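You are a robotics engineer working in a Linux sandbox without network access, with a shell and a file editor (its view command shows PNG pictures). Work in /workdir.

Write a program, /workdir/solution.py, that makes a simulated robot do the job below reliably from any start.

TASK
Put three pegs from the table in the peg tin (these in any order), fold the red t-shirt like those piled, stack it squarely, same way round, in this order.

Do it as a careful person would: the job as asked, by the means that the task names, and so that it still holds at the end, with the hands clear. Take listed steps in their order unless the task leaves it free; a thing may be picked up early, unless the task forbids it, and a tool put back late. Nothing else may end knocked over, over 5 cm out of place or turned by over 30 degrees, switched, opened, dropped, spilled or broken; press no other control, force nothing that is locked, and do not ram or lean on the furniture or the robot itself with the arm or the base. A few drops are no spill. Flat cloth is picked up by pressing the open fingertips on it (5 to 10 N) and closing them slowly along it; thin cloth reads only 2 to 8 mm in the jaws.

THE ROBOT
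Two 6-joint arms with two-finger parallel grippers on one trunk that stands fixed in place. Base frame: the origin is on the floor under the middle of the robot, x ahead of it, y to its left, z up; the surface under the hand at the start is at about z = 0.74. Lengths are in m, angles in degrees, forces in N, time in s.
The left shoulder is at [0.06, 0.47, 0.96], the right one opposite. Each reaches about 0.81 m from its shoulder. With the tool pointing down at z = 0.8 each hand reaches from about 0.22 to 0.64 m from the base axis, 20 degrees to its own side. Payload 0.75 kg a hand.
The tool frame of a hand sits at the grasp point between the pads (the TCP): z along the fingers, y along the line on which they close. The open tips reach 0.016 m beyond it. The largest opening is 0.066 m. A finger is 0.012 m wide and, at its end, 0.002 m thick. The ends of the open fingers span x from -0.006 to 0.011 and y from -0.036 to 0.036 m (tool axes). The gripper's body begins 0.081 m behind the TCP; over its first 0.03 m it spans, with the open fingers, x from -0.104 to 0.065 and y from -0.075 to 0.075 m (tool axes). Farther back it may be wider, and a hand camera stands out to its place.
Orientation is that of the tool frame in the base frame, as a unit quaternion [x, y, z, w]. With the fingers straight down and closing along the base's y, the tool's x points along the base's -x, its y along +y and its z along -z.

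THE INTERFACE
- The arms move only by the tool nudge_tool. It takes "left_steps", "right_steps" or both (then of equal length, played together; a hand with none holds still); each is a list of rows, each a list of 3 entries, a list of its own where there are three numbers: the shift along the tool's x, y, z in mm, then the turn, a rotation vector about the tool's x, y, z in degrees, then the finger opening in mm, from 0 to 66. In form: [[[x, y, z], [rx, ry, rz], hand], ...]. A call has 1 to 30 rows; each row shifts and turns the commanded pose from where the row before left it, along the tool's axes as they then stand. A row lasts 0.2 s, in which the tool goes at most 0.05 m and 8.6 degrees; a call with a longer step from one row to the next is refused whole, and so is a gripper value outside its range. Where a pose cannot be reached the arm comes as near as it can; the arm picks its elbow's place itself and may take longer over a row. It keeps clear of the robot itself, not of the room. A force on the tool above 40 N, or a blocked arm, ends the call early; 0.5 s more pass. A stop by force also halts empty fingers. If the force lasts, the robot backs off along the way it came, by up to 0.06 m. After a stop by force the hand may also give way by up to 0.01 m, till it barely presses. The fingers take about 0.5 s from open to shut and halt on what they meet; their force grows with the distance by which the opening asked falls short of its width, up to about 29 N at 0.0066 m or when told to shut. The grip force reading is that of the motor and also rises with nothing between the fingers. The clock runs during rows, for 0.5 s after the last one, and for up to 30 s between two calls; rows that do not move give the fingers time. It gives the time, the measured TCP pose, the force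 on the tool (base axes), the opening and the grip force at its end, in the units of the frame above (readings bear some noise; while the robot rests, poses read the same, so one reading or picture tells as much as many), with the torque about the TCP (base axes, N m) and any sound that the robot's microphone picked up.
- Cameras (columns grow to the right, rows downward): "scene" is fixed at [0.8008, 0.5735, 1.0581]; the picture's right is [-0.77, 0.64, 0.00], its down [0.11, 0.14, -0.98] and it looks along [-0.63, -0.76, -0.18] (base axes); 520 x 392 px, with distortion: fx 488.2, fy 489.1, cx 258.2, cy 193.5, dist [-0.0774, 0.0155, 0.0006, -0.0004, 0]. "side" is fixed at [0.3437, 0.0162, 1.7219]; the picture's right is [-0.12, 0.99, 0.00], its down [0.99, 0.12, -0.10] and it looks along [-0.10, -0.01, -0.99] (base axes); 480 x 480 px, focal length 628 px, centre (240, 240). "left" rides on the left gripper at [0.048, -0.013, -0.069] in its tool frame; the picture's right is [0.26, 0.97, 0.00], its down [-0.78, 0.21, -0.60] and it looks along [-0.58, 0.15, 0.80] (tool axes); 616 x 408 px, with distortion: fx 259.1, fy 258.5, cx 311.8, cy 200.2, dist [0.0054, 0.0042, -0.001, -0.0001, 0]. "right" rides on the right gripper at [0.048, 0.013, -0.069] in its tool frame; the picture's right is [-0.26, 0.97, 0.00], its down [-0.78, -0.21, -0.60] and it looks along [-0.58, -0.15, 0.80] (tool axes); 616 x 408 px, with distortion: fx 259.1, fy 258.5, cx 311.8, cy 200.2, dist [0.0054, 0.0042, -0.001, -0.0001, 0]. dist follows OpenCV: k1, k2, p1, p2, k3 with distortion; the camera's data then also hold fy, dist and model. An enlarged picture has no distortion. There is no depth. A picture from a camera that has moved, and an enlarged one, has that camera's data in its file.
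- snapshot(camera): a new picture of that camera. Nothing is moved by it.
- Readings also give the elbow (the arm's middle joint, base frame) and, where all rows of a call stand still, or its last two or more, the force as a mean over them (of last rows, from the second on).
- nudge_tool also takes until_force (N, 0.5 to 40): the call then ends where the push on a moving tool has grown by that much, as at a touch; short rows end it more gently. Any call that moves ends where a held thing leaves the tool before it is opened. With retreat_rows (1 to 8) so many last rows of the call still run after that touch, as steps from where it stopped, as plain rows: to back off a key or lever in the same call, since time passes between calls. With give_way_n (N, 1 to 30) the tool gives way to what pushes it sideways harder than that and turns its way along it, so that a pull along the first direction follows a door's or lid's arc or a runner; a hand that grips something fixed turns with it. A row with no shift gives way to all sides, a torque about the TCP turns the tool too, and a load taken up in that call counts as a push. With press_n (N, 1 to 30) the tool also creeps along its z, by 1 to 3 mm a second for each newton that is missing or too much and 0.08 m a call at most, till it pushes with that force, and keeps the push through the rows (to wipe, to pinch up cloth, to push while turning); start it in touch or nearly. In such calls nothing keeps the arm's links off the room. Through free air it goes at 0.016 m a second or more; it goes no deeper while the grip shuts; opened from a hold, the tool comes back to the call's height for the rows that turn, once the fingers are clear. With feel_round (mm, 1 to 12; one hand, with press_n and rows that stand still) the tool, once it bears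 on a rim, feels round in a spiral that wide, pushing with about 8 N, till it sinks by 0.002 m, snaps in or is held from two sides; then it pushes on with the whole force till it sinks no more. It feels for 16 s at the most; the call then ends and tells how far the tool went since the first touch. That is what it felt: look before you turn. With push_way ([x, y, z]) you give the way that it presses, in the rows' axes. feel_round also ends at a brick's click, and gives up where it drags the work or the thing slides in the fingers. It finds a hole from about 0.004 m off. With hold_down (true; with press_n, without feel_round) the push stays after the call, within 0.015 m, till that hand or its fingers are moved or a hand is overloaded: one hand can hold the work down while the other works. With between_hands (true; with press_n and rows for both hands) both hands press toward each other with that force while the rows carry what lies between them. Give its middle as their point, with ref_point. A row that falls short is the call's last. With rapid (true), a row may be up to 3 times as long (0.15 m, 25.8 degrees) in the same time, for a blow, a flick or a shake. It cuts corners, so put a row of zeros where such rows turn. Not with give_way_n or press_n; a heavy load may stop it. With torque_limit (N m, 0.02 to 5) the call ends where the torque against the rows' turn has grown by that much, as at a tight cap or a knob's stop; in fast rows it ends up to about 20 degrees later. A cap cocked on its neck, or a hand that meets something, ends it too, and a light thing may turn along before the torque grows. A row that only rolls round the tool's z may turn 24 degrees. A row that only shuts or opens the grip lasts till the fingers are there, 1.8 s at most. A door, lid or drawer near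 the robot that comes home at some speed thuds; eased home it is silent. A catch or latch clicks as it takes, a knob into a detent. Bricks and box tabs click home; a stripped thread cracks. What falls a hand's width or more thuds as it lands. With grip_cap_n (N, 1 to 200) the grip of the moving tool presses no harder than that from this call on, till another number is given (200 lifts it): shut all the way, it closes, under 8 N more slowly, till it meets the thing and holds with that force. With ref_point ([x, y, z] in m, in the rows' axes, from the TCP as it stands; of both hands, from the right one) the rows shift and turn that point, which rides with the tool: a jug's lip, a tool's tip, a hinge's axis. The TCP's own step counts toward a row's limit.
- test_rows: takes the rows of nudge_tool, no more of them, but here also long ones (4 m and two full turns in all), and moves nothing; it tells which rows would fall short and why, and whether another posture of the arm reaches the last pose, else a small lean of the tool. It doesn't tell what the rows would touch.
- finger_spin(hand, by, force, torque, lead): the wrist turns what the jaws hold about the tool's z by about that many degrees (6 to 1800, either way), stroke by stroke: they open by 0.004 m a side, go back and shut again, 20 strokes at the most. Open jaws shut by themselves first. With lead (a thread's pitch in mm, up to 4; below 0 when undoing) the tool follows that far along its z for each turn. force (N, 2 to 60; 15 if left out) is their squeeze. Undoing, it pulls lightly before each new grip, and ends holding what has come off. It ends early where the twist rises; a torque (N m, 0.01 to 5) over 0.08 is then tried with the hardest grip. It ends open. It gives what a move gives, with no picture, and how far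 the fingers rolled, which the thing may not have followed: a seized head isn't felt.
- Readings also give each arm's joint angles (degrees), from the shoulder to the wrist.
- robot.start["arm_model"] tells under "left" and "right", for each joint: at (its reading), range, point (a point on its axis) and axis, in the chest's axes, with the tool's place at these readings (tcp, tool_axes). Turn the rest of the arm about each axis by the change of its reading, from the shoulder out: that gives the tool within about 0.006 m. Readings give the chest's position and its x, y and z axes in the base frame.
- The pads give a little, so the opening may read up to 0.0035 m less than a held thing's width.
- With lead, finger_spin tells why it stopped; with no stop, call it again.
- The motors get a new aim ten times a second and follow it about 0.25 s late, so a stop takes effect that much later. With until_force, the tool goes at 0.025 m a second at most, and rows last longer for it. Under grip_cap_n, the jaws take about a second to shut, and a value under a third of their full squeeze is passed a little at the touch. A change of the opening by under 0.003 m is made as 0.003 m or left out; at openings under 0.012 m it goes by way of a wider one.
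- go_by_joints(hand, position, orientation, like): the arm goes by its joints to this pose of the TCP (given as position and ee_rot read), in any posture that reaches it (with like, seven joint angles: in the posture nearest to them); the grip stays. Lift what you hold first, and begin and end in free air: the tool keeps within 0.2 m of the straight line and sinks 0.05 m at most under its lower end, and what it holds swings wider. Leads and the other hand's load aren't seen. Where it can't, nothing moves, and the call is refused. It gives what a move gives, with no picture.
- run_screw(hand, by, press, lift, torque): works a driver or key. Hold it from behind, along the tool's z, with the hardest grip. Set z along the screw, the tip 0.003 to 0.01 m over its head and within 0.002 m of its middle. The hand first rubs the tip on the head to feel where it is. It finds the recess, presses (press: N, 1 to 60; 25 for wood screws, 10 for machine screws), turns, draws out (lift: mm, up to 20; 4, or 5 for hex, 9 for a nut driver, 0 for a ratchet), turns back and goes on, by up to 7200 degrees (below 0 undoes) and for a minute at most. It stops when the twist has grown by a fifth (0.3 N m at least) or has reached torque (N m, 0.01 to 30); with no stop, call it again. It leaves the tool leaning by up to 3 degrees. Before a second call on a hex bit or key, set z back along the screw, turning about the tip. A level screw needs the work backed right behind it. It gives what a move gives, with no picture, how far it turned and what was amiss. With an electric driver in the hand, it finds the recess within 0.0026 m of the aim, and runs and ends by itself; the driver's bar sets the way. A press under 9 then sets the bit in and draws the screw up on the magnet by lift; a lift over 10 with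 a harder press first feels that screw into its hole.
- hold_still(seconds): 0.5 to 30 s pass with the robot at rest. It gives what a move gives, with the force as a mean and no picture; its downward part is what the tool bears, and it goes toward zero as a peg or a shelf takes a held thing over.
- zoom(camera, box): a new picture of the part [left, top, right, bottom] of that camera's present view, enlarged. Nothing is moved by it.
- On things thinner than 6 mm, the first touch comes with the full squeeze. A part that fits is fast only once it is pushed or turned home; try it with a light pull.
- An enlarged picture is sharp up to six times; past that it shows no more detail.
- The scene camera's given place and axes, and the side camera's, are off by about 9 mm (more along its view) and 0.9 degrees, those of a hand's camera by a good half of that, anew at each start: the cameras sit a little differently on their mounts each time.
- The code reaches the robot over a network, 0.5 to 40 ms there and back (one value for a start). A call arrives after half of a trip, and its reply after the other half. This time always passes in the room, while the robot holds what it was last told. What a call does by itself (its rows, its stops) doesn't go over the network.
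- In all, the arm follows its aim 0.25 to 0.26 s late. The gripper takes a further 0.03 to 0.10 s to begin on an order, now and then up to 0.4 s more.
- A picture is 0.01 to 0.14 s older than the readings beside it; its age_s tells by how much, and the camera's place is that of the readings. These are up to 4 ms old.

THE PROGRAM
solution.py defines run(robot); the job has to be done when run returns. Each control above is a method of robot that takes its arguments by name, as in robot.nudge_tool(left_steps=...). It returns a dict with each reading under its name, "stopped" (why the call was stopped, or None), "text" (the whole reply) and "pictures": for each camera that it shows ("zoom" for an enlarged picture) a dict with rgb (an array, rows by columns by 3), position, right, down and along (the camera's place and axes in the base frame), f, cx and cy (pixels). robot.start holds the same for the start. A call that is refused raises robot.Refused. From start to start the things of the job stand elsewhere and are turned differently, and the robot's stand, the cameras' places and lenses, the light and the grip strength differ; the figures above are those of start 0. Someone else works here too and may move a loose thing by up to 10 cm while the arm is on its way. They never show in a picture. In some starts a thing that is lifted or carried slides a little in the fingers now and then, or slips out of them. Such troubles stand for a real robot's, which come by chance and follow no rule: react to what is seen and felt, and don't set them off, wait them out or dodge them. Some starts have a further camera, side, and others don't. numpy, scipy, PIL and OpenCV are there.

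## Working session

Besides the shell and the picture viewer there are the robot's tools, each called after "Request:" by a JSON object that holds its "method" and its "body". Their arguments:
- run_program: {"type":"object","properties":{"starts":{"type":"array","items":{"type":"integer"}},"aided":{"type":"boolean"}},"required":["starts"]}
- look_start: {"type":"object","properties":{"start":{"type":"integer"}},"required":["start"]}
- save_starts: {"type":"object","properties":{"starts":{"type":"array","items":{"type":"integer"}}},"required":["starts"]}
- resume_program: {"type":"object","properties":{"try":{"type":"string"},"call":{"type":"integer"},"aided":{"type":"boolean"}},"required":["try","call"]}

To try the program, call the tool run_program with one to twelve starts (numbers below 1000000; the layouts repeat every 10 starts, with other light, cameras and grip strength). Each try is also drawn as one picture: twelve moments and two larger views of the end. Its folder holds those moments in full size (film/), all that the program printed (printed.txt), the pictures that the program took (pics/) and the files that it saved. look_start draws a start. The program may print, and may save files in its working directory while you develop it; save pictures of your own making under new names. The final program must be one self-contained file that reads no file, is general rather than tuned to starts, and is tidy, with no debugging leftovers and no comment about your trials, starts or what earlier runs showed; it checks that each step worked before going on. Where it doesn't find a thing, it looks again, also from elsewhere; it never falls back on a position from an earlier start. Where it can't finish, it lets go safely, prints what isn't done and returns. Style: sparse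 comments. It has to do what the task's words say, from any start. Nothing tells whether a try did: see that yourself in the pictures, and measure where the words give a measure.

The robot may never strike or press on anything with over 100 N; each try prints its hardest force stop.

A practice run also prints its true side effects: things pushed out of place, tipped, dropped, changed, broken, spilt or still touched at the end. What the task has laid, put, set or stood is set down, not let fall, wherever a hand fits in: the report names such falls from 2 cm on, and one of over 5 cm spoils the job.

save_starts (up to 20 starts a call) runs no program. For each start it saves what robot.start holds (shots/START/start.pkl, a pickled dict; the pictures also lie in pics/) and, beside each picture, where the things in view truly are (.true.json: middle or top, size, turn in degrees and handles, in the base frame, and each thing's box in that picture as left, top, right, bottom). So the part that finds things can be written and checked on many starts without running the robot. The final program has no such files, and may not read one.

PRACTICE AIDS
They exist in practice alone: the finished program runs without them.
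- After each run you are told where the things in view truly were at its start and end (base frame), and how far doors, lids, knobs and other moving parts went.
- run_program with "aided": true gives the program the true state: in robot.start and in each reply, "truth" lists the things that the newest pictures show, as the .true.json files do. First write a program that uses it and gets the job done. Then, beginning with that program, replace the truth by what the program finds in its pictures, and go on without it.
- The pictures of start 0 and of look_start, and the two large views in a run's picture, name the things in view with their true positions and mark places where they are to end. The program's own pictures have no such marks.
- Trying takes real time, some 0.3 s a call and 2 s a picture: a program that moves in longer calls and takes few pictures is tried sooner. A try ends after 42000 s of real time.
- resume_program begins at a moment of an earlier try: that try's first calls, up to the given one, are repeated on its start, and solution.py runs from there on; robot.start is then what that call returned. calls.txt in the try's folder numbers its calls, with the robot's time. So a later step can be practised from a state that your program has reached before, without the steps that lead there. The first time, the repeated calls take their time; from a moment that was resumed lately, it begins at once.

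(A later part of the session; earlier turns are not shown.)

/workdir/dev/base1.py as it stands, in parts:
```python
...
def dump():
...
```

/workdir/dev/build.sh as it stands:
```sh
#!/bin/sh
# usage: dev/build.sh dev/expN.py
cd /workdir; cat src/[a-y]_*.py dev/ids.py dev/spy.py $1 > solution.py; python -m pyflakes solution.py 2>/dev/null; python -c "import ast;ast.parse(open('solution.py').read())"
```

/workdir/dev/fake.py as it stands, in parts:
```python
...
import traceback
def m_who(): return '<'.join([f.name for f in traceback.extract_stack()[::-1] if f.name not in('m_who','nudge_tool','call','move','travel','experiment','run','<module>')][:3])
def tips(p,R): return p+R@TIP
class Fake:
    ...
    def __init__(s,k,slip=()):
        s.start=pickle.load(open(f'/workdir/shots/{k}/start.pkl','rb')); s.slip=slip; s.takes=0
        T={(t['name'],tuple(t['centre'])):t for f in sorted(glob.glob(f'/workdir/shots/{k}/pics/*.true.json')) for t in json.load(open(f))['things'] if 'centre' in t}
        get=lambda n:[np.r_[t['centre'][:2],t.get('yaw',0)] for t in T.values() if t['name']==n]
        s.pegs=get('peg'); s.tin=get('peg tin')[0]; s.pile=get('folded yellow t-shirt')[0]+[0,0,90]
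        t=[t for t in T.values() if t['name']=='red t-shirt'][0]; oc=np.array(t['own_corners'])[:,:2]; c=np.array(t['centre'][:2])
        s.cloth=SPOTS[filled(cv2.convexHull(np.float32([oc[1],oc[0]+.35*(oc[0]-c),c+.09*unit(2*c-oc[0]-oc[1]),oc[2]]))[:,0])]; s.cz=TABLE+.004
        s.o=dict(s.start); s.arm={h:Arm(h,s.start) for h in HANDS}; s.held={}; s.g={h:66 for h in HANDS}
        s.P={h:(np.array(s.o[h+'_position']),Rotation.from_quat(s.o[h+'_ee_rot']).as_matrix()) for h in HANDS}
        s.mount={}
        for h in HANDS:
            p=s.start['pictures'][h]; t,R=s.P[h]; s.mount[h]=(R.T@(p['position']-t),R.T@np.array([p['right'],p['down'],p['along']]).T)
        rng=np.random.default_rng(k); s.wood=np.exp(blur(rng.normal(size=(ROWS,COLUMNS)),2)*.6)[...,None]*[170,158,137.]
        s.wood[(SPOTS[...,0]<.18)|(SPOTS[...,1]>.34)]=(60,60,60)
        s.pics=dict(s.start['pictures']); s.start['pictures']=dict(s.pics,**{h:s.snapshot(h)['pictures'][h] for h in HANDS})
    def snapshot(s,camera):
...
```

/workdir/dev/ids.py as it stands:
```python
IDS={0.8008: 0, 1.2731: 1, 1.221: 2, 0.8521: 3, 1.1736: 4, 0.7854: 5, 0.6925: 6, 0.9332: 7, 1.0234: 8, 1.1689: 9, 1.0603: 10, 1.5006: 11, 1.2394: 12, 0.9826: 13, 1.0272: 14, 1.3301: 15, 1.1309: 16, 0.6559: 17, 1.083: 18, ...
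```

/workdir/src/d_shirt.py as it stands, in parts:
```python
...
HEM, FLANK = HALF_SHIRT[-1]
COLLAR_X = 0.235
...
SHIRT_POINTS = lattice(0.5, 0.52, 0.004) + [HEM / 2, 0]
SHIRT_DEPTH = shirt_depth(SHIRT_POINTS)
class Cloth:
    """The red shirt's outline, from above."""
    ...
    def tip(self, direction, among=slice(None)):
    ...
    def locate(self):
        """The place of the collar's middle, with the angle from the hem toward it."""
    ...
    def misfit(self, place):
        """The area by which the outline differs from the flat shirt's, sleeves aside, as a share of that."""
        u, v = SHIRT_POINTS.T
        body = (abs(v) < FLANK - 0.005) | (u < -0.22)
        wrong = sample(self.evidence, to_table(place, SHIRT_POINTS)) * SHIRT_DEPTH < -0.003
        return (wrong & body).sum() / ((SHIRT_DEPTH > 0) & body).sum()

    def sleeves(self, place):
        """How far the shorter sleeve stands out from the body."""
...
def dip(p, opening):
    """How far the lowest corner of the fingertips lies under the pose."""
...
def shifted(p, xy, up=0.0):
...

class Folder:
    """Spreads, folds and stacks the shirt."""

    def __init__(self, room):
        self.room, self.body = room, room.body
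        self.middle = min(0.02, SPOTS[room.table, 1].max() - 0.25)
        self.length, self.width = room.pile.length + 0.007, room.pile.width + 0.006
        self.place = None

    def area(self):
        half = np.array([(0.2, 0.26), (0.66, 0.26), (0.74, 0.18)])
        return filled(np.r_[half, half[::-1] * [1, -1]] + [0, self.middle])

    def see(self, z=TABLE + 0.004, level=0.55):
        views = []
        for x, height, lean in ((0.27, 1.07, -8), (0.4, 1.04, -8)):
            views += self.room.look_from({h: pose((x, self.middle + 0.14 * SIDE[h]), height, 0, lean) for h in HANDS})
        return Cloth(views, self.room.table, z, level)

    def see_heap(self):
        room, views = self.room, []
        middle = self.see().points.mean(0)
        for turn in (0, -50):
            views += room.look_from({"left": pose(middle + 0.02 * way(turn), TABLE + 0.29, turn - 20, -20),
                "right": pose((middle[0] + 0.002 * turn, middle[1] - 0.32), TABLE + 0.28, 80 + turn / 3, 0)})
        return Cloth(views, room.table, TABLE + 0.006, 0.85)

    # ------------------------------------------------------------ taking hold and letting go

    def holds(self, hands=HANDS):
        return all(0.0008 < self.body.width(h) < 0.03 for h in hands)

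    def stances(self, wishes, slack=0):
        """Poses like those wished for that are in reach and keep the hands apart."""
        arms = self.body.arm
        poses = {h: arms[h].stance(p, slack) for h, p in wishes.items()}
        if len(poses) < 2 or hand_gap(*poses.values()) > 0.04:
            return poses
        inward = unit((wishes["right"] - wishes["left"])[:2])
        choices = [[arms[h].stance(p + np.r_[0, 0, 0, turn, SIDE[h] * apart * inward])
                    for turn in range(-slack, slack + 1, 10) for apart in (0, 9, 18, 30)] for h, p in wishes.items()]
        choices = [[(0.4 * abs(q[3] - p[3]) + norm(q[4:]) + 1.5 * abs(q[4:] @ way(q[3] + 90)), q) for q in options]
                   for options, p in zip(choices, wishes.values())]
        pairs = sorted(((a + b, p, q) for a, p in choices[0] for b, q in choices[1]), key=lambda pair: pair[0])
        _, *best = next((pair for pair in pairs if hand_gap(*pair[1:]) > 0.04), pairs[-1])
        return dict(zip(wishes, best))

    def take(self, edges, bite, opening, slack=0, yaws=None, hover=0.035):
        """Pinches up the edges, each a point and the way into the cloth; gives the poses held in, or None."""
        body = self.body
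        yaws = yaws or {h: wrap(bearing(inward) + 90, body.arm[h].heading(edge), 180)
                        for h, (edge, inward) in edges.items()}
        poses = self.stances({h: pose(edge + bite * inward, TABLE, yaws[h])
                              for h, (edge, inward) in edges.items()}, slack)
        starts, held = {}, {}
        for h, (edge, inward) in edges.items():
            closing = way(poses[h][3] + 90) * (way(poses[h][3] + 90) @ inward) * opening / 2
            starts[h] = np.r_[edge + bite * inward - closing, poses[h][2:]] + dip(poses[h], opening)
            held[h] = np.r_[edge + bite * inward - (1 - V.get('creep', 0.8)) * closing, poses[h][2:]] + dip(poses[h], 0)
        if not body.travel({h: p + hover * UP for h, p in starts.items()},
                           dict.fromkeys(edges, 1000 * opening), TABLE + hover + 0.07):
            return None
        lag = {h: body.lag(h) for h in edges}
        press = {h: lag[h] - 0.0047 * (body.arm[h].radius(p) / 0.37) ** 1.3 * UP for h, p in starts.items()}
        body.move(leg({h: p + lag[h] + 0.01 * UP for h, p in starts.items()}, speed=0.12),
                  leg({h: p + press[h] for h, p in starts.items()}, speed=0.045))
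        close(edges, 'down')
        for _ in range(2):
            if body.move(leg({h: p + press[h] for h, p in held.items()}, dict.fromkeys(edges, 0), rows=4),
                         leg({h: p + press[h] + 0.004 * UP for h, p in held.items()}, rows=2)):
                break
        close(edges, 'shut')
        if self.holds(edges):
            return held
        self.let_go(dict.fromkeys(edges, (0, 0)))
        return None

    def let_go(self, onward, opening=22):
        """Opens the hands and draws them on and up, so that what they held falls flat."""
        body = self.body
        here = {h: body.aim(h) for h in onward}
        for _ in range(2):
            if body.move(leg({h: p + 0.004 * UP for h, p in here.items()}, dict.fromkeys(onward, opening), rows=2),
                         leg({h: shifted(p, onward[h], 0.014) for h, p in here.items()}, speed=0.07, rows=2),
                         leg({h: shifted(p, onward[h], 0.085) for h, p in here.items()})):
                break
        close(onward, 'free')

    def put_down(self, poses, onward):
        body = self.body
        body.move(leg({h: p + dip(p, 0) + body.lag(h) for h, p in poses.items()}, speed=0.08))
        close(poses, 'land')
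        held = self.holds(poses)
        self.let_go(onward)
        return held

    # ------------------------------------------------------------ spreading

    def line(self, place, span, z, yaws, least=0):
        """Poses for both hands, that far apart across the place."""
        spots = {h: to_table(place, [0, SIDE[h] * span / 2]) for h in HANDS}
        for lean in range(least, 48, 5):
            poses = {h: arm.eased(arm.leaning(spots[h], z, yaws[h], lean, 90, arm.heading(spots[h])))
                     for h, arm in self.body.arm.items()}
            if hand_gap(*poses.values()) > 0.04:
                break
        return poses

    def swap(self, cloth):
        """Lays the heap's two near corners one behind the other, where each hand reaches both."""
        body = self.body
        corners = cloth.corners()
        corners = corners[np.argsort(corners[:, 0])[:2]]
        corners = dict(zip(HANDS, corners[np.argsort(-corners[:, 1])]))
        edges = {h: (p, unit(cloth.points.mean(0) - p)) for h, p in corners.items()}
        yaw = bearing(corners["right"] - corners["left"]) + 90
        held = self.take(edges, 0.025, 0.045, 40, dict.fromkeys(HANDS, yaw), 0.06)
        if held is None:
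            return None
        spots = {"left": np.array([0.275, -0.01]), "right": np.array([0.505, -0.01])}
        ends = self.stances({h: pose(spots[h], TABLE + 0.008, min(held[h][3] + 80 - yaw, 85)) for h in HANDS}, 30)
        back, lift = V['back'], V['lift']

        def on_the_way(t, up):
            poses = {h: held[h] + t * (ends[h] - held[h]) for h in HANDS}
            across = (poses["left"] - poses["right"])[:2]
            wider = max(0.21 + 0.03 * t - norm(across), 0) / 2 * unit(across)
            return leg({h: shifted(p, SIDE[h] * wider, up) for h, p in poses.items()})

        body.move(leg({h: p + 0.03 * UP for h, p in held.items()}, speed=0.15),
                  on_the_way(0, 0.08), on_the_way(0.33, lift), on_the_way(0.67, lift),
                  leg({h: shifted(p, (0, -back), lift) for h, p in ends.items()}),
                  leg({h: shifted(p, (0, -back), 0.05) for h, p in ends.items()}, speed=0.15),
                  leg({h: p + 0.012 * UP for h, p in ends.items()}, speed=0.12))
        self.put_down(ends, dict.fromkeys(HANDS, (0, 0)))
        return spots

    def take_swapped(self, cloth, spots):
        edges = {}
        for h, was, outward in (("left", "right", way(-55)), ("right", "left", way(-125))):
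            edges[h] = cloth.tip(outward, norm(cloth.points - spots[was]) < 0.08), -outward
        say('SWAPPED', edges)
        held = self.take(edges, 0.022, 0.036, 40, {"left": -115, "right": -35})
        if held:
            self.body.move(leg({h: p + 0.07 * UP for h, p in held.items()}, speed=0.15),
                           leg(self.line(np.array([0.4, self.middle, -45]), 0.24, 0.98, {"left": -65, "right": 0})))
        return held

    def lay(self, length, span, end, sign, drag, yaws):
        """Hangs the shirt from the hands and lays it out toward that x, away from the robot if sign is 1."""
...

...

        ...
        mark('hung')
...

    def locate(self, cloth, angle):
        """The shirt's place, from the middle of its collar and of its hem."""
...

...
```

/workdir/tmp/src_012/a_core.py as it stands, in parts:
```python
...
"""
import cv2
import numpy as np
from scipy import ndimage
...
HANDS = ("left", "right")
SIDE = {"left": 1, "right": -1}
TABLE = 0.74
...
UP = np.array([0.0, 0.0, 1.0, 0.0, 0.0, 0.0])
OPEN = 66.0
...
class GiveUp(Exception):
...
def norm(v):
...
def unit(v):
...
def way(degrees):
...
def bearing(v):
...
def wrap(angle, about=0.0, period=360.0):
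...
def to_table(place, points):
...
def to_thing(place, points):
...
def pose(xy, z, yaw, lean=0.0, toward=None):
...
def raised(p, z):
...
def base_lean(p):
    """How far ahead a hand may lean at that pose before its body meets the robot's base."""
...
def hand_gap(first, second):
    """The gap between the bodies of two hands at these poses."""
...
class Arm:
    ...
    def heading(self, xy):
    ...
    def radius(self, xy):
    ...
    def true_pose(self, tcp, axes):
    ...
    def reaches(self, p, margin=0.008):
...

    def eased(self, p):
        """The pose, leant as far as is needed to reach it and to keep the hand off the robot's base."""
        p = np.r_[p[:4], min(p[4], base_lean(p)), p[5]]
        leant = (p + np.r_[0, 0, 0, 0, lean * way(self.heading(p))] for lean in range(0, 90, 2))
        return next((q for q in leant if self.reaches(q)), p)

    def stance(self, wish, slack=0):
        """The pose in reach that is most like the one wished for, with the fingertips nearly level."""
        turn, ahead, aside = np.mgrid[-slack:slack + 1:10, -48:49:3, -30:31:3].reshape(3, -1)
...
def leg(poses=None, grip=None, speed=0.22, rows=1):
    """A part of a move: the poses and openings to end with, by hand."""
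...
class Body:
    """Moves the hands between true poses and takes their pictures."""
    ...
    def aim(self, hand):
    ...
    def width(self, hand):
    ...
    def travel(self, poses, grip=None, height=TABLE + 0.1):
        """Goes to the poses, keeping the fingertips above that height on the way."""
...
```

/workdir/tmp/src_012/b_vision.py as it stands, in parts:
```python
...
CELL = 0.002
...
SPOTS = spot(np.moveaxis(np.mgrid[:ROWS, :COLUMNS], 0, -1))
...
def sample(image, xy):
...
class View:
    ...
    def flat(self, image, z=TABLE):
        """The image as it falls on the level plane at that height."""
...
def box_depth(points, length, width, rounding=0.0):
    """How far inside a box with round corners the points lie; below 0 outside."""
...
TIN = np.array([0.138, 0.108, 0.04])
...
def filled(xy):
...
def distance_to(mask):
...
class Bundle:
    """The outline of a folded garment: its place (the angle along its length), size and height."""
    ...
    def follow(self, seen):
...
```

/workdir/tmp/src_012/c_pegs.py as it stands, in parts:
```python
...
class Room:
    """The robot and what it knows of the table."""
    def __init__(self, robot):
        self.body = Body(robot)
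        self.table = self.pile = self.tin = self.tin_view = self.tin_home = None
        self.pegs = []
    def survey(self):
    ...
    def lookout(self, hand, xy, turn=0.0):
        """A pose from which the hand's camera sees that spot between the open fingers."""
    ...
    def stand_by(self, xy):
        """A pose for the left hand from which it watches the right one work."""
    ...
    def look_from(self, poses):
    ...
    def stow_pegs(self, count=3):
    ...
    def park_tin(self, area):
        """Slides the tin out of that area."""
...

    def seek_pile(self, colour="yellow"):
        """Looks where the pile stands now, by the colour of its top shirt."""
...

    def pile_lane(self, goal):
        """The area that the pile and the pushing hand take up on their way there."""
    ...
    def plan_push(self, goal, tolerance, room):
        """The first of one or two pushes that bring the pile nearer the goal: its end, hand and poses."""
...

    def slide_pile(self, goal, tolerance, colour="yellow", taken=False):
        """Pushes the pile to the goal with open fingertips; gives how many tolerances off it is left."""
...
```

```bash
cd /workdir && python - <<'E'
s=open('/workdir/src/d_shirt.py').read()
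s=s.replace("""        wrong = sample(self.evidence, to_table(place, SHIRT_POINTS)) * SHIRT_DEPTH < -0.003
""","""        wrong = (2 * sample(np.float32(self.mask), to_table(place, SHIRT_POINTS)) - 1) * SHIRT_DEPTH < -0.003
""")
a=s.index('class Folder:')
new='''class Folder:
    """Spreads, folds and stacks the shirt."""

    def __init__(self, room):
        self.room, self.body = room, room.body
        self.middle = min(0.02, SPOTS[room.table, 1].max() - 0.25)
        self.length, self.width = room.pile.length + 0.007, room.pile.width + 0.006
        self.beside = np.array([0.372, self.middle - 0.216, 8])
        self.cloth = self.place = None

    def make_room(self):
        room = self.room
        half = np.array([(0.2, 0.26), (0.66, 0.26), (0.74, 0.18)])
        room.park_tin(filled(np.r_[half, half[::-1] * [1, -1]] + [0, self.middle]) | room.pile_lane(self.beside))
        over = SPOTS[room.pile.mask, 1].max() - (self.middle - 0.24)
        if over > 0:
            room.seek_pile()
            room.slide_pile(room.pile.place + np.r_[(over + 0.035) * way(room.pile.place[2] - 90), 0], (0.03, 0.008, 10))

    def see(self, z=TABLE + 0.004, level=0.55):
        views = []
        for x, height in ((0.27, 1.07), (0.4, 1.04)):
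            views += self.room.look_from({h: pose((x, self.middle + 0.14 * SIDE[h]), height, 0, -8) for h in HANDS})
        self.cloth = Cloth(views, self.room.table, z, level)

    def see_heap(self):
        room, views = self.room, []
        middle = self.cloth.points.mean(0)
        for turn in (0, -50):
            views += room.look_from({
                "left": pose(middle + 0.02 * way(turn), TABLE + 0.29, turn - 20, -20),
                "right": pose((middle[0] + 0.002 * turn, middle[1] - 0.32), TABLE + 0.28, 80 + turn / 3, 0)})
        self.cloth = Cloth(views, room.table, TABLE + 0.006, 0.85)

    def outline(self):
        """The outline's points along and across the shirt."""
        return to_thing(self.place, self.cloth.points).T

    # ------------------------------------------------------------ taking hold and letting go

    def holds(self, hands=HANDS):
        return all(0.0011 < self.body.width(h) < 0.03 for h in hands)

    def stances(self, wishes, slack=0):
        """Poses like those wished for that are in reach and keep the hands apart."""
        arms = self.body.arm
        poses = {h: arms[h].stance(p, slack) for h, p in wishes.items()}
        if len(poses) < 2 or hand_gap(*poses.values()) > 0.04:
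            return poses
        inward = unit((wishes["right"] - wishes["left"])[:2])
        choices = [[arms[h].stance(p + np.r_[0, 0, 0, turn, SIDE[h] * apart * inward])
                    for turn in range(-slack, slack + 1, 10) for apart in (0, 9, 18, 30)] for h, p in wishes.items()]
        choices = [[(0.4 * abs(q[3] - p[3]) + norm(q[4:]) + 1.5 * abs(q[4:] @ way(q[3] + 90)), q) for q in options]
                   for options, p in zip(choices, wishes.values())]
        pairs = sorted(((a + b, p, q) for a, p in choices[0] for b, q in choices[1]), key=lambda pair: pair[0])
        _, *best = next((pair for pair in pairs if hand_gap(*pair[1:]) > 0.04), pairs[-1])
        return dict(zip(wishes, best))

    def pair(self, spots, z, yaws):
        """Poses for both hands over the spots, leant apart as far as is needed."""
        inward = bearing(spots["right"] - spots["left"])
        for apart in range(0, 48, 4):
            poses = {h: arm.eased(pose(spots[h], z, yaws[h], SIDE[h] * apart, inward))
                     for h, arm in self.body.arm.items()}
            if hand_gap(*poses.values()) > 0.045:
                break
        return poses

    def take(self, edges, bite, opening, slack=0, yaws=None, hover=0.035, floor=TABLE):
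        """Pinches up the edges, each a point and the way into the cloth; gives the poses held in, or None."""
        body, held = self.body, {}
        yaws = yaws or {h: wrap(bearing(inward) + 90, body.arm[h].heading(edge), 180)
                        for h, (edge, inward) in edges.items()}
        poses = self.stances({h: pose(edge + bite * inward, floor, yaws[h])
                              for h, (edge, inward) in edges.items()}, slack)
        for deeper in (0, 0.007, 0.014):
            starts, ends, wide = {}, {}, min(opening + 1.5 * deeper, OPEN / 1000)
            for h, (_, inward) in edges.items():
                if h not in held:
                    p = shifted(poses[h], deeper * inward + 0.005 * np.sin(200 * deeper) * way(poses[h][3]))
                    closing = way(p[3] + 90) * (way(p[3] + 90) @ inward) * wide / 2
                    starts[h] = shifted(p, -closing) + dip(p, wide)
                    ends[h] = shifted(p, -0.2 * closing) + dip(p, 0)
            over, grip = {h: p + hover * UP for h, p in starts.items()}, dict.fromkeys(starts, 1000 * wide)
            if deeper:
                body.move(leg({h: p + 0.01 * UP for h, p in over.items()}, speed=0.12), leg(over, grip, rows=3))
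            elif not body.travel(over, grip, floor + hover + 0.07):
                return None
            self.pinch(starts, ends)
            held.update({h: p for h, p in ends.items() if self.holds([h])})
            if len(held) == len(edges):
                return {h: held[h] for h in edges}
        self.let_go(dict.fromkeys(edges, (0, 0)))
        return None

    def pinch(self, starts, ends):
        """Presses the open fingertips down and shuts them, so that the outer one scoops up the edge."""
        body = self.body
        lag = {h: body.lag(h) for h in starts}
        press = {h: lag[h] - 0.0047 * (body.arm[h].radius(p) / 0.37) ** 1.3 * UP for h, p in starts.items()}
        body.move(leg({h: p + lag[h] + 0.01 * UP for h, p in starts.items()}, speed=0.12),
                  leg({h: p + press[h] for h, p in starts.items()}, speed=0.045))
        for _ in range(2):
            if body.move(leg({h: p + press[h] for h, p in ends.items()}, dict.fromkeys(ends, 0), rows=4),
                         leg({h: p + press[h] + 0.004 * UP for h, p in ends.items()}, rows=2)):
                break

    def let_go(self, onward):
        """Opens the hands and draws them on and up, so that what they held falls flat."""
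        body = self.body
        here = {h: body.aim(h) for h in onward}
        grip = {h: min(1000 * body.width(h) + 19, OPEN) for h in onward}
        for _ in range(2):
            if body.move(leg({h: p + 0.004 * UP for h, p in here.items()}, grip, rows=2),
                         leg({h: shifted(p, onward[h], 0.014) for h, p in here.items()}, speed=0.07, rows=2),
                         leg({h: shifted(p, onward[h], 0.085) for h, p in here.items()})):
                break

    def put_down(self, poses, onward):
        body = self.body
        body.move(leg({h: p + dip(p, 0) + body.lag(h) for h, p in poses.items()}, speed=0.08))
        held = self.holds(poses)
        self.let_go(onward)
        return held

    # ------------------------------------------------------------ spreading

    def spread(self):
        """Lays the shirt out flat and face down, with its collar toward the robot."""
        last = None
        for attempt in range(9):
            self.see()
            cloth = self.cloth
            self.place = place = cloth.locate()
            misfit, ahead = cloth.misfit(place), way(place[2])[0]
            body_flat = misfit < 0.015 + 0.004 * attempt
            if misfit > 0.27:
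                last = "heap" if self.open_heap(swap=last is None) else last
            elif ahead * (1 if cloth.face_up else -1) < -0.3:
                last = "heap"
                if self.heap_aside():
                    self.see()
                    self.open_heap(swap=True)
            elif (body_flat and ahead < -0.98 and not cloth.face_up and cloth.sleeves(place) > 0.03 - 0.003 * attempt
                  and abs(place[0] - COLLAR_X - 0.002) < 0.016 and abs(place[1] - self.middle) < 0.03):
                return
            else:
                ends = {"shoulders": self.shoulders(SHOULDER + 0.02 * (last == "shoulders")), "hem": self.hem_corners()}
                dull = "hem" if body_flat or last != "shoulders" else "shoulders"
                last = min(ends, key=lambda end: max(self.stretch(ends[end]), 0.7) + 0.02 * (end == dull))
                (self.spread_by_hem if last == "hem" else self.spread_by_shoulders)(ends[last])
        raise GiveUp("the shirt couldn't be laid out flat")

    def stretch(self, edges):
        return max(self.body.arm[h].radius(edge) for h, (edge, _) in edges.items())

    def sides(self):
        """For each hand, the sign of its side across the shirt, as it will lie face down."""
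        return {h: SIDE[h] * (1 if self.cloth.face_up else -1) for h in HANDS}

    def shoulders(self, at):
        (u, v), edges = self.outline(), {}
        for h, side in self.sides().items():
            out = min(at, (side * v[u > -0.12]).max(initial=0.03) - 0.015)
            edges[h] = (to_table(self.place, [u[abs(v - side * out) < 0.006].max(initial=-0.1), side * out]),
                        -way(self.place[2] + 20 * side))
        return edges

    def hem_corners(self):
        outward = {h: way(self.place[2] + 135 * side) for h, side in self.sides().items()}
        return {h: (self.cloth.tip(out, self.outline()[0] < -0.26), -out) for h, out in outward.items()}

    def line(self, place, span, z, yaws):
        return self.pair({h: to_table(place, [0, SIDE[h] * span / 2]) for h in HANDS}, z, yaws)

    def lay(self, held, length, span, end, travel, toe):
        """Hangs the shirt from the hands and lays it out, going that far along x to the end."""
        body, yaws = self.body, {h: -SIDE[h] * toe for h in HANDS}
        start, drag = end[0] - travel, abs(travel) - length

        def at(x, height):
            return self.line(np.r_[x, end[1], 0], span, TABLE + height, yaws)

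        def on_slope(height):
            left = height - 0.025 + max(drag + 0.025, 0) * min(1, (height - 0.025) / 0.15)
            return at(end[0] - np.sign(travel) * min(left, abs(travel)), height)

        here = np.mean([p[0] for p in held.values()])
        lifted = here + np.clip(start - here, -0.22, 0.22)
        legs = [leg({h: p + 0.06 * UP for h, p in held.items()}, speed=0.15), leg(at((here + lifted) / 2, 0.2))]
        turn = wrap(bearing((held["left"] - held["right"])[:2]) - 90)
        if abs(turn) > 35:
            legs[1:] = [leg(self.line(np.r_[0.4, end[1], turn / 2], min(span, 0.24), TABLE + 0.24,
                                      {h: (held[h][3] + yaws[h]) / 2 for h in HANDS})), leg(at((0.4 + lifted) / 2, 0.3))]
        down = [leg(on_slope(height)) for height in (length - 0.03, 0.175, 0.1, 0.05, 0.025)]
        body.move(*legs, leg(at(lifted, length + 0.06)), leg(at(start, length + 0.06)),
                  leg(at(start, length + 0.03), rows=3))
        body.move(*down)
        return self.put_down(at(end[0], 0.008), {h: (0.022 * np.sign(travel), 0.008 * SIDE[h]) for h in HANDS})

    def lay_away(self, held):
        return held and self.lay(held, 0.39, 0.284, (COLLAR_X + 0.41, self.middle), 0.41, 35)

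    def spread_by_hem(self, edges):
        return self.lay_away(self.take(edges, 0.02, 0.034, 20))

    def spread_by_shoulders(self, edges):
        held = self.take(edges, 0.018, 0.032, 40)
        if held:
            span = norm((held["left"] - held["right"])[:2]) + 0.003
            self.lay(held, 0.35, span, (COLLAR_X + 0.054 + 0.55 * (span / 2 - 0.13), self.middle), -0.4, 70)

    def heap_aside(self):
        """Gathers the shirt up on the left, with its hem toward the robot."""
        held = self.take(dict(zip(HANDS[::-1], self.hem_corners().values())), 0.02, 0.034, 20)
        return held and self.lay(held, 0.39, 0.24, (0.3, self.middle + 0.11), -0.13, 50)

    def open_heap(self, swap):
        """Hangs the heap from two of its corners; with swap, from the near ones, each in the other hand."""
        self.see_heap()
        corners, middle = self.cloth.corners(), self.cloth.points.mean(0)
        pairs = [dict(zip(HANDS, ((p, unit(middle - p)) for p in sorted(two, key=lambda p: -p[1]))))
                 for two in combinations(corners, 2)]
        if swap:
            edges = min(pairs, key=lambda e: e["left"][0][0] + e["right"][0][0])
        else:
            edges = min(pairs, key=lambda e: abs(norm(e["left"][0] - e["right"][0]) - 0.26)
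                        + 5 * max(self.stretch(e), 0.68))
        yaw = bearing(edges["right"][0] - edges["left"][0]) + 90
        held = self.take(edges, 0.025, 0.045, 40, dict.fromkeys(HANDS, yaw), 0.06)
        if held and swap:
            spots = self.lay_in_line(held, yaw)
            for _ in range(2):
                self.see()
                edges = {h: (self.cloth.tip(way(out), norm(self.cloth.points - spots[was]) < 0.08), -way(out))
                         for h, was, out in (("left", "right", -55), ("right", "left", -125))}
                held = self.take(edges, 0.022, 0.036, 40, {"left": -115, "right": -35})
                if held:
                    break
        self.lay_away(held)
        return bool(held)

    def lay_in_line(self, held, yaw):
        """Lays the held corners one behind the other, where each hand reaches both; gives their spots."""
        spots = {"left": np.array([0.275, -0.01]), "right": np.array([0.505, -0.01])}
        ends = self.stances({h: pose(spots[h], TABLE + 0.008, min(held[h][3] + 80 - yaw, 85)) for h in HANDS}, 30)

        def on_the_way(t, up):
            poses = {h: held[h] + t * (ends[h] - held[h]) for h in HANDS}
            across = (poses["left"] - poses["right"])[:2]
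            wider = max(0.21 + 0.03 * t - norm(across), 0) / 2 * unit(across)
            return leg({h: shifted(p, SIDE[h] * wider, up) for h, p in poses.items()})

        self.body.move(leg({h: p + 0.03 * UP for h, p in held.items()}, speed=0.15),
                       *[on_the_way(t, 0.08) for t in (0, 0.33, 0.67)],
                       leg({h: p + 0.07 * UP for h, p in ends.items()}),
                       leg({h: p + 0.012 * UP for h, p in ends.items()}, speed=0.12))
        self.put_down(ends, dict.fromkeys(HANDS, (0, 0)))
        return spots

    # ------------------------------------------------------------ folding

    def lay_over(self, held, spots, height, sweep, yaws=None):
        """Lays the held edges over to the spots, in an arc too low to drag the rest along."""
        half = {h: norm(spots[h] - p[:2]) / 2 for h, p in held.items()}
        ends = self.stances({h: pose(spots[h], TABLE + height, yaws[h] if yaws else p[3]) for h, p in held.items()})

        def at(t, trail):
            rise = {h: max(min((1 - abs(2 * t - 1)) * half[h] + 0.014, 0.9 * half[h] + 0.004), height * (t > 0.5))
                    for h in held}
            return leg({h: raised(p + t * (ends[h] - p), TABLE + rise[h] + trail) + dip(ends[h], 0)
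                        for h, p in held.items()}, speed=0.15, rows=2)

        self.body.move(at(0.02, 0.016), at(0.2, 0.016), at(0.42, 0.016), at(0.6, 0.008), at(0.8, 0), at(1, 0.008))
        return self.put_down(ends, {h: sweep * unit(spots[h] - p[:2]) for h, p in held.items()})

    def fold_side(self, hand, part):
        """Folds in what lies farthest out there on that hand's side; False if little does."""
        side, half = -SIDE[hand], self.width / 2 - NARROWER[part]
        along, out = way(self.place[2]), side * way(self.place[2] + 90)
        u, v = self.outline()
        if part == "sleeve":
            edge = self.cloth.tip(out + 0.2 * along, u > -0.23)
        elif part == "hem":
            edge = self.cloth.tip(out, abs(u - u[side * v > half + 0.02].min(initial=0) - UP_HEM) < 0.004)
        else:
            edge = self.cloth.tip(out)
        flap = (edge - self.place[:2]) @ out - half
        if flap < 0.026:
            return False
        bite = min(0.017, flap / 2)
        held = self.take({hand: (edge, -out)}, bite, bite + 0.015, 10)
        if held:
            grip = held[hand][:2]
            self.lay_over(held, {hand: grip - 2 * max((grip - self.place[:2]) @ out - half, 0.008) * out}, 0.016, 0.03)
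        self.see()
        return True

    def ends(self, sign, inset):
        """Two points on the collar's (1) or the other (-1) end of the outline, with the way in."""
        u, v = self.outline()
        end = abs((sign * u).max() - sign * u - 0.055) < 0.02
        edges = {}
        for h in HANDS:
            at = -SIDE[h] * (np.percentile(-SIDE[h] * v[end], 99) - inset)
            edges[h] = (to_table(self.place, [sign * (sign * u[abs(v - at) < 0.008]).max(), at]),
                        -sign * way(self.place[2]))
        return edges

    def fold_hem(self):
        """Lays the hem over onto the shoulders."""
        held = self.take(self.ends(-1, 0.018), 0.024, 0.04, 50)
        if not held:
            return False
        span = norm((held["left"] - held["right"])[:2])
        spots = {h: to_table(self.place, [HEM - to_thing(self.place, p[:2])[0] - 0.0, 0]) for h, p in held.items()}
        grip = np.mean([to_thing(self.place, p[:2])[0] for p in held.values()])
        spots = {h: to_table(self.place, [HEM - grip - SHORT, -SIDE[h] * span / 2]) for h in HANDS}
        return self.lay_over(held, spots, 0.024, 0.022, {h: -SIDE[h] * 90 for h in HANDS})

    def fold(self):
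        for hand in HANDS:
            for part in PARTS:
                self.fold_side(hand, part)
        if abs(self.outline()[1]).max() > self.width / 2 + 0.025 + 0.1 * (len(PARTS) < 2):
            raise GiveUp("the shirt's sides didn't stay folded in")
        if WAY == 7:
            for _ in range(2):
                self.fold_hem()
                self.see(TABLE + 0.01, 0.7)
                if np.ptp(self.outline()[0]) < self.length + 0.04:
                    return
            raise GiveUp("the shirt's hem wasn't folded over")

    # ------------------------------------------------------------ stacking

    def stack(self, floor=TABLE):
        """Takes the folded shirt by its shoulders, hangs it and lays it on the pile, face up."""
        body, pile = self.body, self.room.pile
        toe = {h: wrap(self.place[2] + 90 - SIDE[h] * 30, -90, 180) for h in HANDS}
        held = self.take(self.ends(1, INSET), BITE, BITE + 0.017, 20, toe, 0.05, floor)
        if not held:
            return False
        u, v = self.outline()
        length = np.percentile(u, 99.7) - np.percentile(u, 0.3)
        chest = u > u.max() - self.length
        middle = [np.percentile(u, 99.7) - (length if WAY == 7 else self.length - 0.004) / 2,
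                  np.percentile(v[chest], [3, 97]).mean()]
        grips = {h: (to_thing(self.place, p[:2]) - middle) * [1, -1] + [0, 0.001 * SIDE[h]] for h, p in held.items()}
        end = np.mean([grip[0] for grip in grips.values()])
        hang = np.mean([to_thing(self.place, p[:2])[0] for p in held.values()]) - np.percentile(u, 0.3)
        yaws = {h: pile.place[2] - 90 + SIDE[h] * TOE for h in HANDS}

        def at(back, height):
            return self.pair({h: to_table(pile.place, grip - [back, 0]) for h, grip in grips.items()},
                             pile.z + height, yaws)

        along = way(self.place[2])
        if WAY == 7:
            lift, first = ((0.01, 0.05), (0.08, 0.15), (0.1, hang + 0.09)), hang + DRAG
            down = [(t * first, t * hang + up) for t, up in ((0.9, 0), (0.5, 0), (0.2, 0.01), (0, 0.04))]
        else:
            lift, top = ((0.02, 0.05), (0.16, 0.24), (0.2, hang + 0.085)), end + self.length / 2
            first = top - (hang - top - 0.016) - DRAG
            down = [(first + 0.03, hang - 0.03), (top + 0.008, top + 0.016)]
            down += [(t * top, t * top + up) for t, up in ((0.8, 0.02), (0.2, 0.024), (0, 0.042))]
        down = [leg(at(*point), speed=0.15) for point in down]
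        body.move(*[leg({h: shifted(p, -ahead * along, up) for h, p in held.items()}, speed=0.18) for ahead, up in lift],
                  leg(at(first, hang + 0.045), speed=0.18), leg(at(first, hang + 0.02), rows=3))
        body.move(*down)
        return self.put_down(at(0, 0.024), dict.fromkeys(HANDS, 0.85 * BITE * way(pile.place[2])))

    def see_stack(self):
        """How far the shirt stands out over each of the pile's four edges."""
        room, pile = self.room, self.room.pile
        views = []
        for turn in (-35, 35):
            views += room.look_from({"right": room.lookout("right", pile.place, turn), "left": room.stand_by(pile.place)})
        views += room.look_from({"right": pose(pile.place[:2] + 0.02, TABLE + 0.33, 0, -18)})
        self.cloth = Cloth(views, room.table, pile.z + 0.012, 0.7)
        points = to_thing(pile.place, self.cloth.points)
        return np.r_[points.max(0), -points.min(0)] - np.tile([self.length, self.width], 2) / 2


SHOULDER, UP_HEM, SHORT, WAY, INSET, BITE, TOE, DRAG = 0.135, 0.03, 0.028, 7, 0.02, 0.036, 25, 0.012
NARROWER = {"sleeve": 0.006, "hem": 0.009, "rest": 0.012}
PARTS = ("sleeve", "hem", "rest")
'''
new=new.replace("""        spots = {h: to_table(self.place, [HEM - to_thing(self.place, p[:2])[0] - 0.0, 0]) for h, p in held.items()}
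""","")
open('/workdir/src/d_shirt.py','w').write(s[:a]+new)

s=open('/workdir/src/a_core.py').read()
s=s.replace('import cv2\n','from itertools import combinations\n\nimport cv2\n',1)
open('/workdir/src/a_core.py','w').write(s)

s=open('/workdir/src/c_pegs.py').read()
s=s.replace("self.table = self.pile = self.tin = self.tin_view = self.tin_home = None","self.table = self.pile = self.pile_home = self.tin = self.tin_view = self.tin_home = None")
a=s.index('    def seek_pile('); b=s.index('    def pile_lane')
s=s[:a]+'''    def seek_pile(self):
        """Looks where the pile stands now, by the outline of its top shirt."""
        pile, views = self.pile, []
        for turn in (-35, 35, 0):
            views += self.look_from({"right": self.lookout("right", pile.place, turn), "left": self.stand_by(pile.place)})
            for colour, z in (("yellow", pile.z - 0.008), ("red", pile.z + 0.014)):
                mask = outline(views, colour, self.table & (norm(SPOTS - pile.place[:2]) < 0.28), z)
                if turn >= 0 and 0.6 < mask.sum() * CELL ** 2 / (pile.length * pile.width) < 1.5:
                    return pile.follow(Bundle(mask, z))
        raise GiveUp("the pile wasn't found again")

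'''+s[b:]
a=s.index('    def slide_pile(')
s=s[:a]+'''    def slide_pile(self, goal, tolerance, taken=False):
        """Pushes the pile to the goal with open fingertips; gives how many tolerances off it is left."""
        body, pile = self.body, self.pile
        room = distance_to(taken | (box_depth(to_thing(self.tin, SPOTS), *TIN[:2]) > 0))
        for _ in range(5):
            push = self.plan_push(goal, tolerance, room)
            if push is None:
                break
            if self.pile_home is None:
                self.pile_home = pile.place
            end, hand, poses = push
            other = HANDS[hand == "left"]
            body.travel({hand: poses[0] + 0.02 * UP, other: pose((0.3, 0.3 * SIDE[other]), 1.05, 0)},
                        {hand: OPEN}, TABLE + 0.12)
            body.move(leg({hand: poses[0] + body.lag(hand)}, speed=0.08))
            for part in (poses[1:2], poses[2:4], poses[4:]):
                if not body.move(*[leg({hand: p + body.lag(hand)}, speed=0.1) for p in part]):
                    break
            here, back = body.aim(hand), np.r_[-0.02 * unit((poses[-1] - poses[-2])[:2]), 0.01, 0, 0, 0]
            body.move(leg({hand: here + back}, speed=0.1), leg({hand: here + 2 * back + 0.09 * UP}))
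            pile.place = end
            self.seek_pile()
        return norm((pile.place - goal) / tolerance)

    def return_pile(self):
        return self.pile_home is None or self.slide_pile(self.pile_home, np.array([0.015, 0.015, 9])) < 2.5
'''
open('/workdir/src/c_pegs.py','w').write(s)
open('/workdir/src/e_run.py','w').write('''

# ---------------------------------------------------------------- the job

def work(room, undone):
    room.survey()
    if not room.stow_pegs():
        raise GiveUp("a peg couldn't be taken")
    undone.pop(0)
    folder = Folder(room)
    folder.make_room()
    folder.spread()
    folder.fold()
    undone.pop(0)
    room.seek_pile()
    if room.slide_pile(folder.beside, np.array([0.02, 0.008, 8]), folder.cloth.mask) > 4:
        raise GiveUp("the pile couldn't be brought within both hands' reach")
    for _ in range(2):
        if folder.stack():
            break
        folder.see(TABLE + 0.01, 0.7)
    over = folder.see_stack()
    if over.min() < -0.025 or over.max() > 0.015:
        raise GiveUp("the shirt doesn't lie squarely on the pile")
    undone.pop(0)


def run(robot):
    room = Room(robot)
    undone = ["pegs in the tin", "shirt folded", "shirt stacked"]
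    try:
        work(room, undone)
    except GiveUp as reason:
        print(f"Stopped: {reason}.")
    for name, put_back in (("pile back in its place", room.return_pile), ("tin back in its place", room.return_tin)):
        try:
            if not put_back():
                undone.append(name)
        except GiveUp:
            undone.append(name)
    room.body.travel({h: pose((0.3, 0.2 * SIDE[h]), 1.05, 0) for h in HANDS}, dict.fromkeys(HANDS, OPEN))
    print("Not done: " + ", ".join(undone) + "." if undone else "Done.")
''')
E
cat > dev/spy.py <<'E'


# dev only: records every call
import pickle as _pk, time as _tm, traceback as _tb, sys as _sys
_LOG=[]; _TXT=[]; _T0=_tm.time(); _G={'spy':None,'stage':'','n':0}
class _Late(BaseException): pass
def _fmt(x):
    if isinstance(x,(np.ndarray,float)): return str(np.round(x,3).tolist())
    if isinstance(x,dict): return '{'+', '.join(f'{k}:{_fmt(v)}' for k,v in x.items())+'}'
    if isinstance(x,(tuple,list)): return '('+' '.join(map(_fmt,x))+')'
    return str(x)
def say(*a):
    _TXT.append(' '.join(map(_fmt,a)))
    with open('log.txt','a') as f: f.write(_TXT[-1]+'\n')
def _dump(): _pk.dump(_LOG,open('log.pkl','wb'))
def _who():
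    return '<'.join([f.name for f in _tb.extract_stack()[::-1] if f.name not in('_who','call','move','look','<listcomp>','<dictcomp>','travel','can','run','_run','_w','look_from')][:3])
class Spy:
    def __init__(s,r):
        s.r=r; s.Refused=r.Refused; s.start=r.start; s.n=0; s.body=None; s.truth={}; s.note(r.start,'start',{})
    def note(s,o,name,kw):
        e={k:v for k,v in o.items() if k!='pictures'}; e.update(n=s.n,call=name,who=_who(),kw=kw,pictures={})
        for c,p in (o.get('pictures') or {}).items():
            e['pictures'][c]=dict(p,rgb=None,jpg=cv2.imencode('.jpg',p['rgb'],[cv2.IMWRITE_JPEG_QUALITY,97,cv2.IMWRITE_JPEG_SAMPLING_FACTOR,cv2.IMWRITE_JPEG_SAMPLING_FACTOR_444])[1])
        if s.body: e['offsets']={h:a.offsets.copy() for h,a in s.body.arm.items()}
        for t in o.get('truth') or []: s.truth[t['name']]=t
        _LOG.append(e)
    def __getattr__(s,name):
        def call(**kw):
            if _tm.time()-_T0>LIMIT: raise _Late()
            try: o=getattr(s.r,name)(**kw)
            except s.r.Refused as x: say('REFUSED',name,_who(),x); raise
            s.n+=1; s.note(o,name,kw)
            if name=='test_rows' and 'fall short' in o['text']: say(f'#{s.n}',_who(),o['text'][:150].replace('\n',' '))
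            return o
        return call
def peek(tag,cams=('side','scene')):
    spy=_G['spy']
    for c in cams:
        if c in spy.start['pictures']: spy.snapshot(camera=c); _LOG[-1]['tag']=tag
    t=spy.truth.get('red t-shirt')
    if t: say('   PEEK',tag,{k:v for k,v in t.items() if k not in('name','corners')})
def _wrap(cls,name,after=None,before=None):
    f=getattr(cls,name)
    def _w(self,*a,**k):
        n=len(_LOG); t=_tm.process_time()
        if before: before(self,a,k)
        r=f(self,*a,**k)
        if after: after(self,a,k,r,n)
        return r
    setattr(cls,name,_w)
_mv=Body.move
def move(body,*legs,**kw):
    spy=_G['spy']; spy.body=body; who=_who()
    plan=body.plan(legs); goal={h:body.arm[h].true_pose(*r[-1][1]) for h,r in plan.items()}
    ok=_mv(body,*legs,**kw); o=body.now
    say(f"#{spy.n} {who} rows {len(next(iter(plan.values())))} t {o['t']} real {_tm.time()-_T0:.0f}",'' if ok else f"FAILED {o['stopped']}",*[f"\n     {h[0]} {np.round(g[:3],3).tolist()} {np.round(g[3:]).tolist()} e {np.round((body.at(h)-g)[:3]*1e3).tolist()} F {o[h+'_force']} w {o[h+'_gripper_width']*1e3:.1f}" for h,g in goal.items()])
    first=who.split('<')[0]
    if first in('lay','stack','lay_over'):
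        _G['n']+=1; peek(f"{_G['stage']}>{first}{_G['n']}",('scene',))
    if any(k in who for k in CLOSE) and first in('pinch','put_down','let_go','stack'):
        for h in plan: spy.snapshot(camera=h); _LOG[-1]['close']=(_G['stage'],who)
    return ok
Body.move=move
def _seen(self,a,k,r,n):
    _G['k']=_G.get('k',0)+1; _G['n']=0
    tag=_G['stage']=f"{_G['k']}"+'.'+_who().split('<')[1]
    for e in _LOG[n:]: e['tag']=tag
    say('SEE',tag,'' if r is None else r,'place',self.place,'pile',self.room.pile.place); peek(tag); _dump()
for _n in('see','see_heap','see_stack'): _wrap(Folder,_n,_seen)
_wrap(Cloth,'locate',lambda c,a,k,r,n:say('LOCATE',r,'misfit',c.misfit(r),'sleeves',c.sleeves(r),'up',c.face_up))
_wrap(Folder,'take',lambda c,a,k,r,n:say('TAKE',_who(),a,'->',r))
_wrap(Room,'survey',lambda c,a,k,r,n:say('pile',c.pile.place,c.pile.length,c.pile.width,c.pile.z,'tin',c.tin,'pegs',*c.pegs))
_wrap(Room,'plan_push',lambda c,a,k,r,n:say('PUSH from',c.pile.place,'goal',a[0],'->',r and (r[0],r[1],r[2][0],r[2][-1])))
_run=run; LIMIT=9000; CLOSE=('stack',)
def run(robot):
    spy=_G['spy']=Spy(robot); S=IDS.get(round(float(robot.start['pictures']['scene']['position'][0]),4))
    try:
        variant(S); _run(spy)
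        globals()['LIMIT']=1e9; n=len(_LOG); peek('end'); extra(S)
    except (Exception,_Late): say(_tb.format_exc()); print(_tb.format_exc()[-200:])
    _dump()
def variant(S): pass
def extra(S): pass
E
cat > dev/exp13.py <<'E'
def variant(S):
    y5=dict(WAY=5,BITE=.026,DRAG=-.03,INSET=.016)
    N=lambda a,b,c:dict(NARROWER=dict(sleeve=a,hem=b,rest=c))
    V={0:{},
       1:dict(y5),
       2:dict(SHORT=.018,BITE=.03,SHOULDER=.15),
       3:dict(y5,PARTS=('sleeve',),SHOULDER=.15),
       4:dict(BITE=.044,TOE=0,DRAG=.025),
       5:dict(y5,TOE=0,**N(.011,.018,.018)),
       6:dict(SHORT=.018,INSET=.028,UP_HEM=.018,**N(.003,.005,.008)),
       7:dict(y5,PARTS=('sleeve',),DRAG=-.02,**N(.011,.018,.018)),
       8:dict(SHORT=.01,BITE=.036,DRAG=0,UP_HEM=.04,SHOULDER=.15),
       9:dict(y5,DRAG=-.04,INSET=.012,BITE=.02),
       10:dict(SHORT=.038,BITE=.048,INSET=.016),
       11:dict(SHORT=.02,BITE=.04,TOE=12,SHOULDER=.142,**N(.009,.009,.012))}[(S or 0)%20%12]
    globals().update(V); say('VARIANT',S,V)
E
dev/build.sh dev/exp13.py; sed -i "s/not in('m_who','nudge_tool','call','move','travel','experiment','run','<module>')/not in('m_who','nudge_tool','call','move','travel','_w','run','<module>')/" dev/fake.py; (python dev/fake.py 20 > tmp/f0.txt 2>&1 & python dev/fake.py 21 > tmp/f1.txt 2>&1; wait); cut -c1-220 tmp/f0.txt tmp/f1.txt; grep -E "SEE|LOCATE|PUSH" runs/fake20/log.txt | cut -c1-200
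```

```text
  GAP stack<work 0.027 13 23 [0.33, -0.0, 1.01, -103.32, 1.99, -10.16] [0.33, -0.14, 1.01, -81.32, -8.01, 19.09]
Done.
20 sim 299.3 real 46 cloth [-0.113 -0.093] [0.113 0.093] pegs in 3
Traceback (most recent call last):
  File "/workdir/dev/fake.py", line 111, in <module>
    r=Fake(int(k),[int(x) for x in sys.argv[2:]]); t0=time.time(); m.run(r)
  File "/workdir/dev/fake.py", line 13, in __init__
    s.pegs=get('peg'); s.tin=get('peg tin')[0]; s.pile=get('folded yellow t-shirt')[0]+[0,0,90]
                             ~~~~~~~~~~~~~~^^^
IndexError: list index out of range
SEE 1.spread  place None pile [0.381, -0.444, 1.005]
LOCATE [0.626, 0.479, 44.581] misfit 0.869 sleeves -0.156 up False
SEE 2.open_heap  place [0.626, 0.479, 44.581] pile [0.381, -0.444, 1.005]
SEE 3.open_heap  place [0.626, 0.479, 44.581] pile [0.381, -0.444, 1.005]
SEE 4.spread  place [0.626, 0.479, 44.581] pile [0.381, -0.444, 1.005]
LOCATE [0.258, 0.02, -177.995] misfit 0.0 sleeves 0.064 up False
SEE 5.spread  place [0.258, 0.02, -177.995] pile [0.381, -0.444, 1.005]
LOCATE [0.242, 0.021, 177.964] misfit 0.0 sleeves 0.064 up False
SEE 6.fold_side  place [0.242, 0.021, 177.964] pile [0.381, -0.444, 1.005]
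SEE 7.fold_side  place [0.242, 0.021, 177.964] pile [0.381, -0.444, 1.005]
SEE 8.fold_side  place [0.242, 0.021, 177.964] pile [0.381, -0.444, 1.005]
SEE 9.fold_side  place [0.242, 0.021, 177.964] pile [0.381, -0.444, 1.005]
SEE 10.fold  place [0.242, 0.021, 177.964] pile [0.381, -0.444, 1.005]
PUSH from [0.382, -0.444, 1.146] goal [0.372, -0.196, 8.0] -> ([0.368, -0.195, 5.146] right [0.387, -0.569, 0.749, 91.146, -0.44, 21.996] [0.38, -0.298, 0.749, 95.146, -1.973, 21.911])
PUSH from [0.368, -0.196, 4.764] goal [0.372, -0.196, 8.0] -> None
SEE 11.work [-0.005, -0.005, -0.005, -0.005] place [0.242, 0.021, 177.964] pile [0.368, -0.196, 4.764]
PUSH from [0.368, -0.196, 4.764] goal [0.382, -0.444, 1.146] -> ([0.379, -0.436, 0.764] right [0.36, -0.072, 0.749, -85.236, 1.827, -21.924] [0.381, -0.331, 0.749, -89.236, 0.293, -21.998])
PUSH from [0.379, -0.435, 1.061] goal [0.382, -0.444, 1.146] -> None
```

```bash
cd /workdir && python - <<'E'
s=open('/workdir/src/d_shirt.py').read()
s=s.replace("COLLAR_X + 0.054 + 0.55","COLLAR_X + 0.052 + 0.55")
s=s.replace("""        body.move(*[leg({h: shifted(p, -ahead * along, up) for h, p in held.items()}, speed=0.18) for ahead, up in lift],
""","""        lift = [{h: shifted(p, -ahead * along, up) for h, p in held.items()} for ahead, up in lift]
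        lift[-1] = self.pair({h: p[:2] for h, p in lift[-1].items()}, lift[-1]["left"][2], dict.fromkeys(HANDS, -90))
        body.move(*[leg(poses, speed=0.18) for poses in lift],
""")
open('/workdir/src/d_shirt.py','w').write(s)
s=open('/workdir/dev/fake.py').read()
s=s.replace("f'/workdir/shots/{k}/pics/*.true.json'","f'/workdir/shots/{k%10}/pics/*.true.json'")
open('/workdir/dev/fake.py','w').write(s)
E
dev/build.sh dev/exp13.py; (python dev/fake.py 21,22,23,24,25 > tmp/f0.txt 2>&1 & python dev/fake.py 26,27,28,29,30,31 > tmp/f1.txt 2>&1; wait); cut -c1-200 tmp/f0.txt tmp/f1.txt
```

```text
Done.
21 sim 292.1 real 47 cloth [-0.113 -0.093] [0.113 0.093] pegs in 3
Done.
22 sim 342.1 real 52 cloth [-0.113 -0.093] [0.113 0.093] pegs in 3
Done.
23 sim 261.1 real 51 cloth [-0.113 -0.093] [0.113 0.093] pegs in 3
Done.
24 sim 323.3 real 60 cloth [-0.113 -0.093] [0.113 0.093] pegs in 3
  REACH let_go<put_down<lay_over right [0.641, -0.003, 0.768, -2.039, 39.282, 30.934]
  REACH let_go<put_down<lay_over right [0.641, -0.003, 0.768, -2.039, 39.282, 30.934]
Done.
25 sim 280.0 real 47 cloth [-0.113 -0.093] [0.113 0.093] pegs in 3
Done.
26 sim 295.5 real 44 cloth [-0.113 -0.093] [0.113 0.093] pegs in 3
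Done.
27 sim 255.1 real 42 cloth [-0.113 -0.093] [0.113 0.093] pegs in 3
Done.
28 sim 322.9 real 56 cloth [-0.113 -0.093] [0.113 0.093] pegs in 3
Done.
29 sim 277.9 real 56 cloth [-0.113 -0.093] [0.113 0.093] pegs in 3
Done.
30 sim 299.7 real 50 cloth [-0.113 -0.093] [0.113 0.093] pegs in 3
  GAP stack<work 0.027 8 23 [0.38, 0.08, 0.95, -111.01, -0.55, -9.98] [0.37, -0.05, 0.95, -76.01, -5.78, 21.91]
Done.
31 sim 307.3 real 47 cloth [-0.113 -0.093] [0.113 0.093] pegs in 3
```

```bash
cd /workdir && python - <<'E'
s=open('/workdir/src/a_core.py').read()
old=s[s.index('    def eased('):s.index('    def stance(')]
new='''    def eased(self, p):
        """The pose, leant and drawn in as far as is needed to reach it and to keep off the robot's base."""
        p, out = np.r_[p[:4], min(p[4], base_lean(p)), p[5]], way(self.heading(p))
        leant = (p + np.r_[-short * out, 0, 0, lean * out]
                 for short in (0, 0.006, 0.012, 0.02, 0.03) for lean in range(0, 90, 2))
        return next((q for q in leant if self.reaches(q)), p)

'''
open('/workdir/src/a_core.py','w').write(s.replace(old,new))
E
grep -n "eased" src/*.py | cut -c1-170; dev/build.sh dev/exp13.py; python dev/fake.py 25; rm -rf tmp/src_013; cp -r src tmp/src_013
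```

```text
src/a_core.py:159:    def eased(self, p):
src/a_core.py:177:        return self.eased(wish)
src/a_core.py:219:            goal = {h: self.arm[h].eased(poses[h]) if h in poses else aim[h] for h in hands}
src/c_pegs.py:153:            p[4:] = arm.eased(p - [0.008, 0, 0, 0, 0, 0])[4:]
src/d_shirt.py:152:            poses = {h: arm.eased(pose(spots[h], z, yaws[h], SIDE[h] * apart, inward))
Done.
25 sim 277.7 real 46 cloth [-0.113 -0.093] [0.113 0.093] pegs in 3
```

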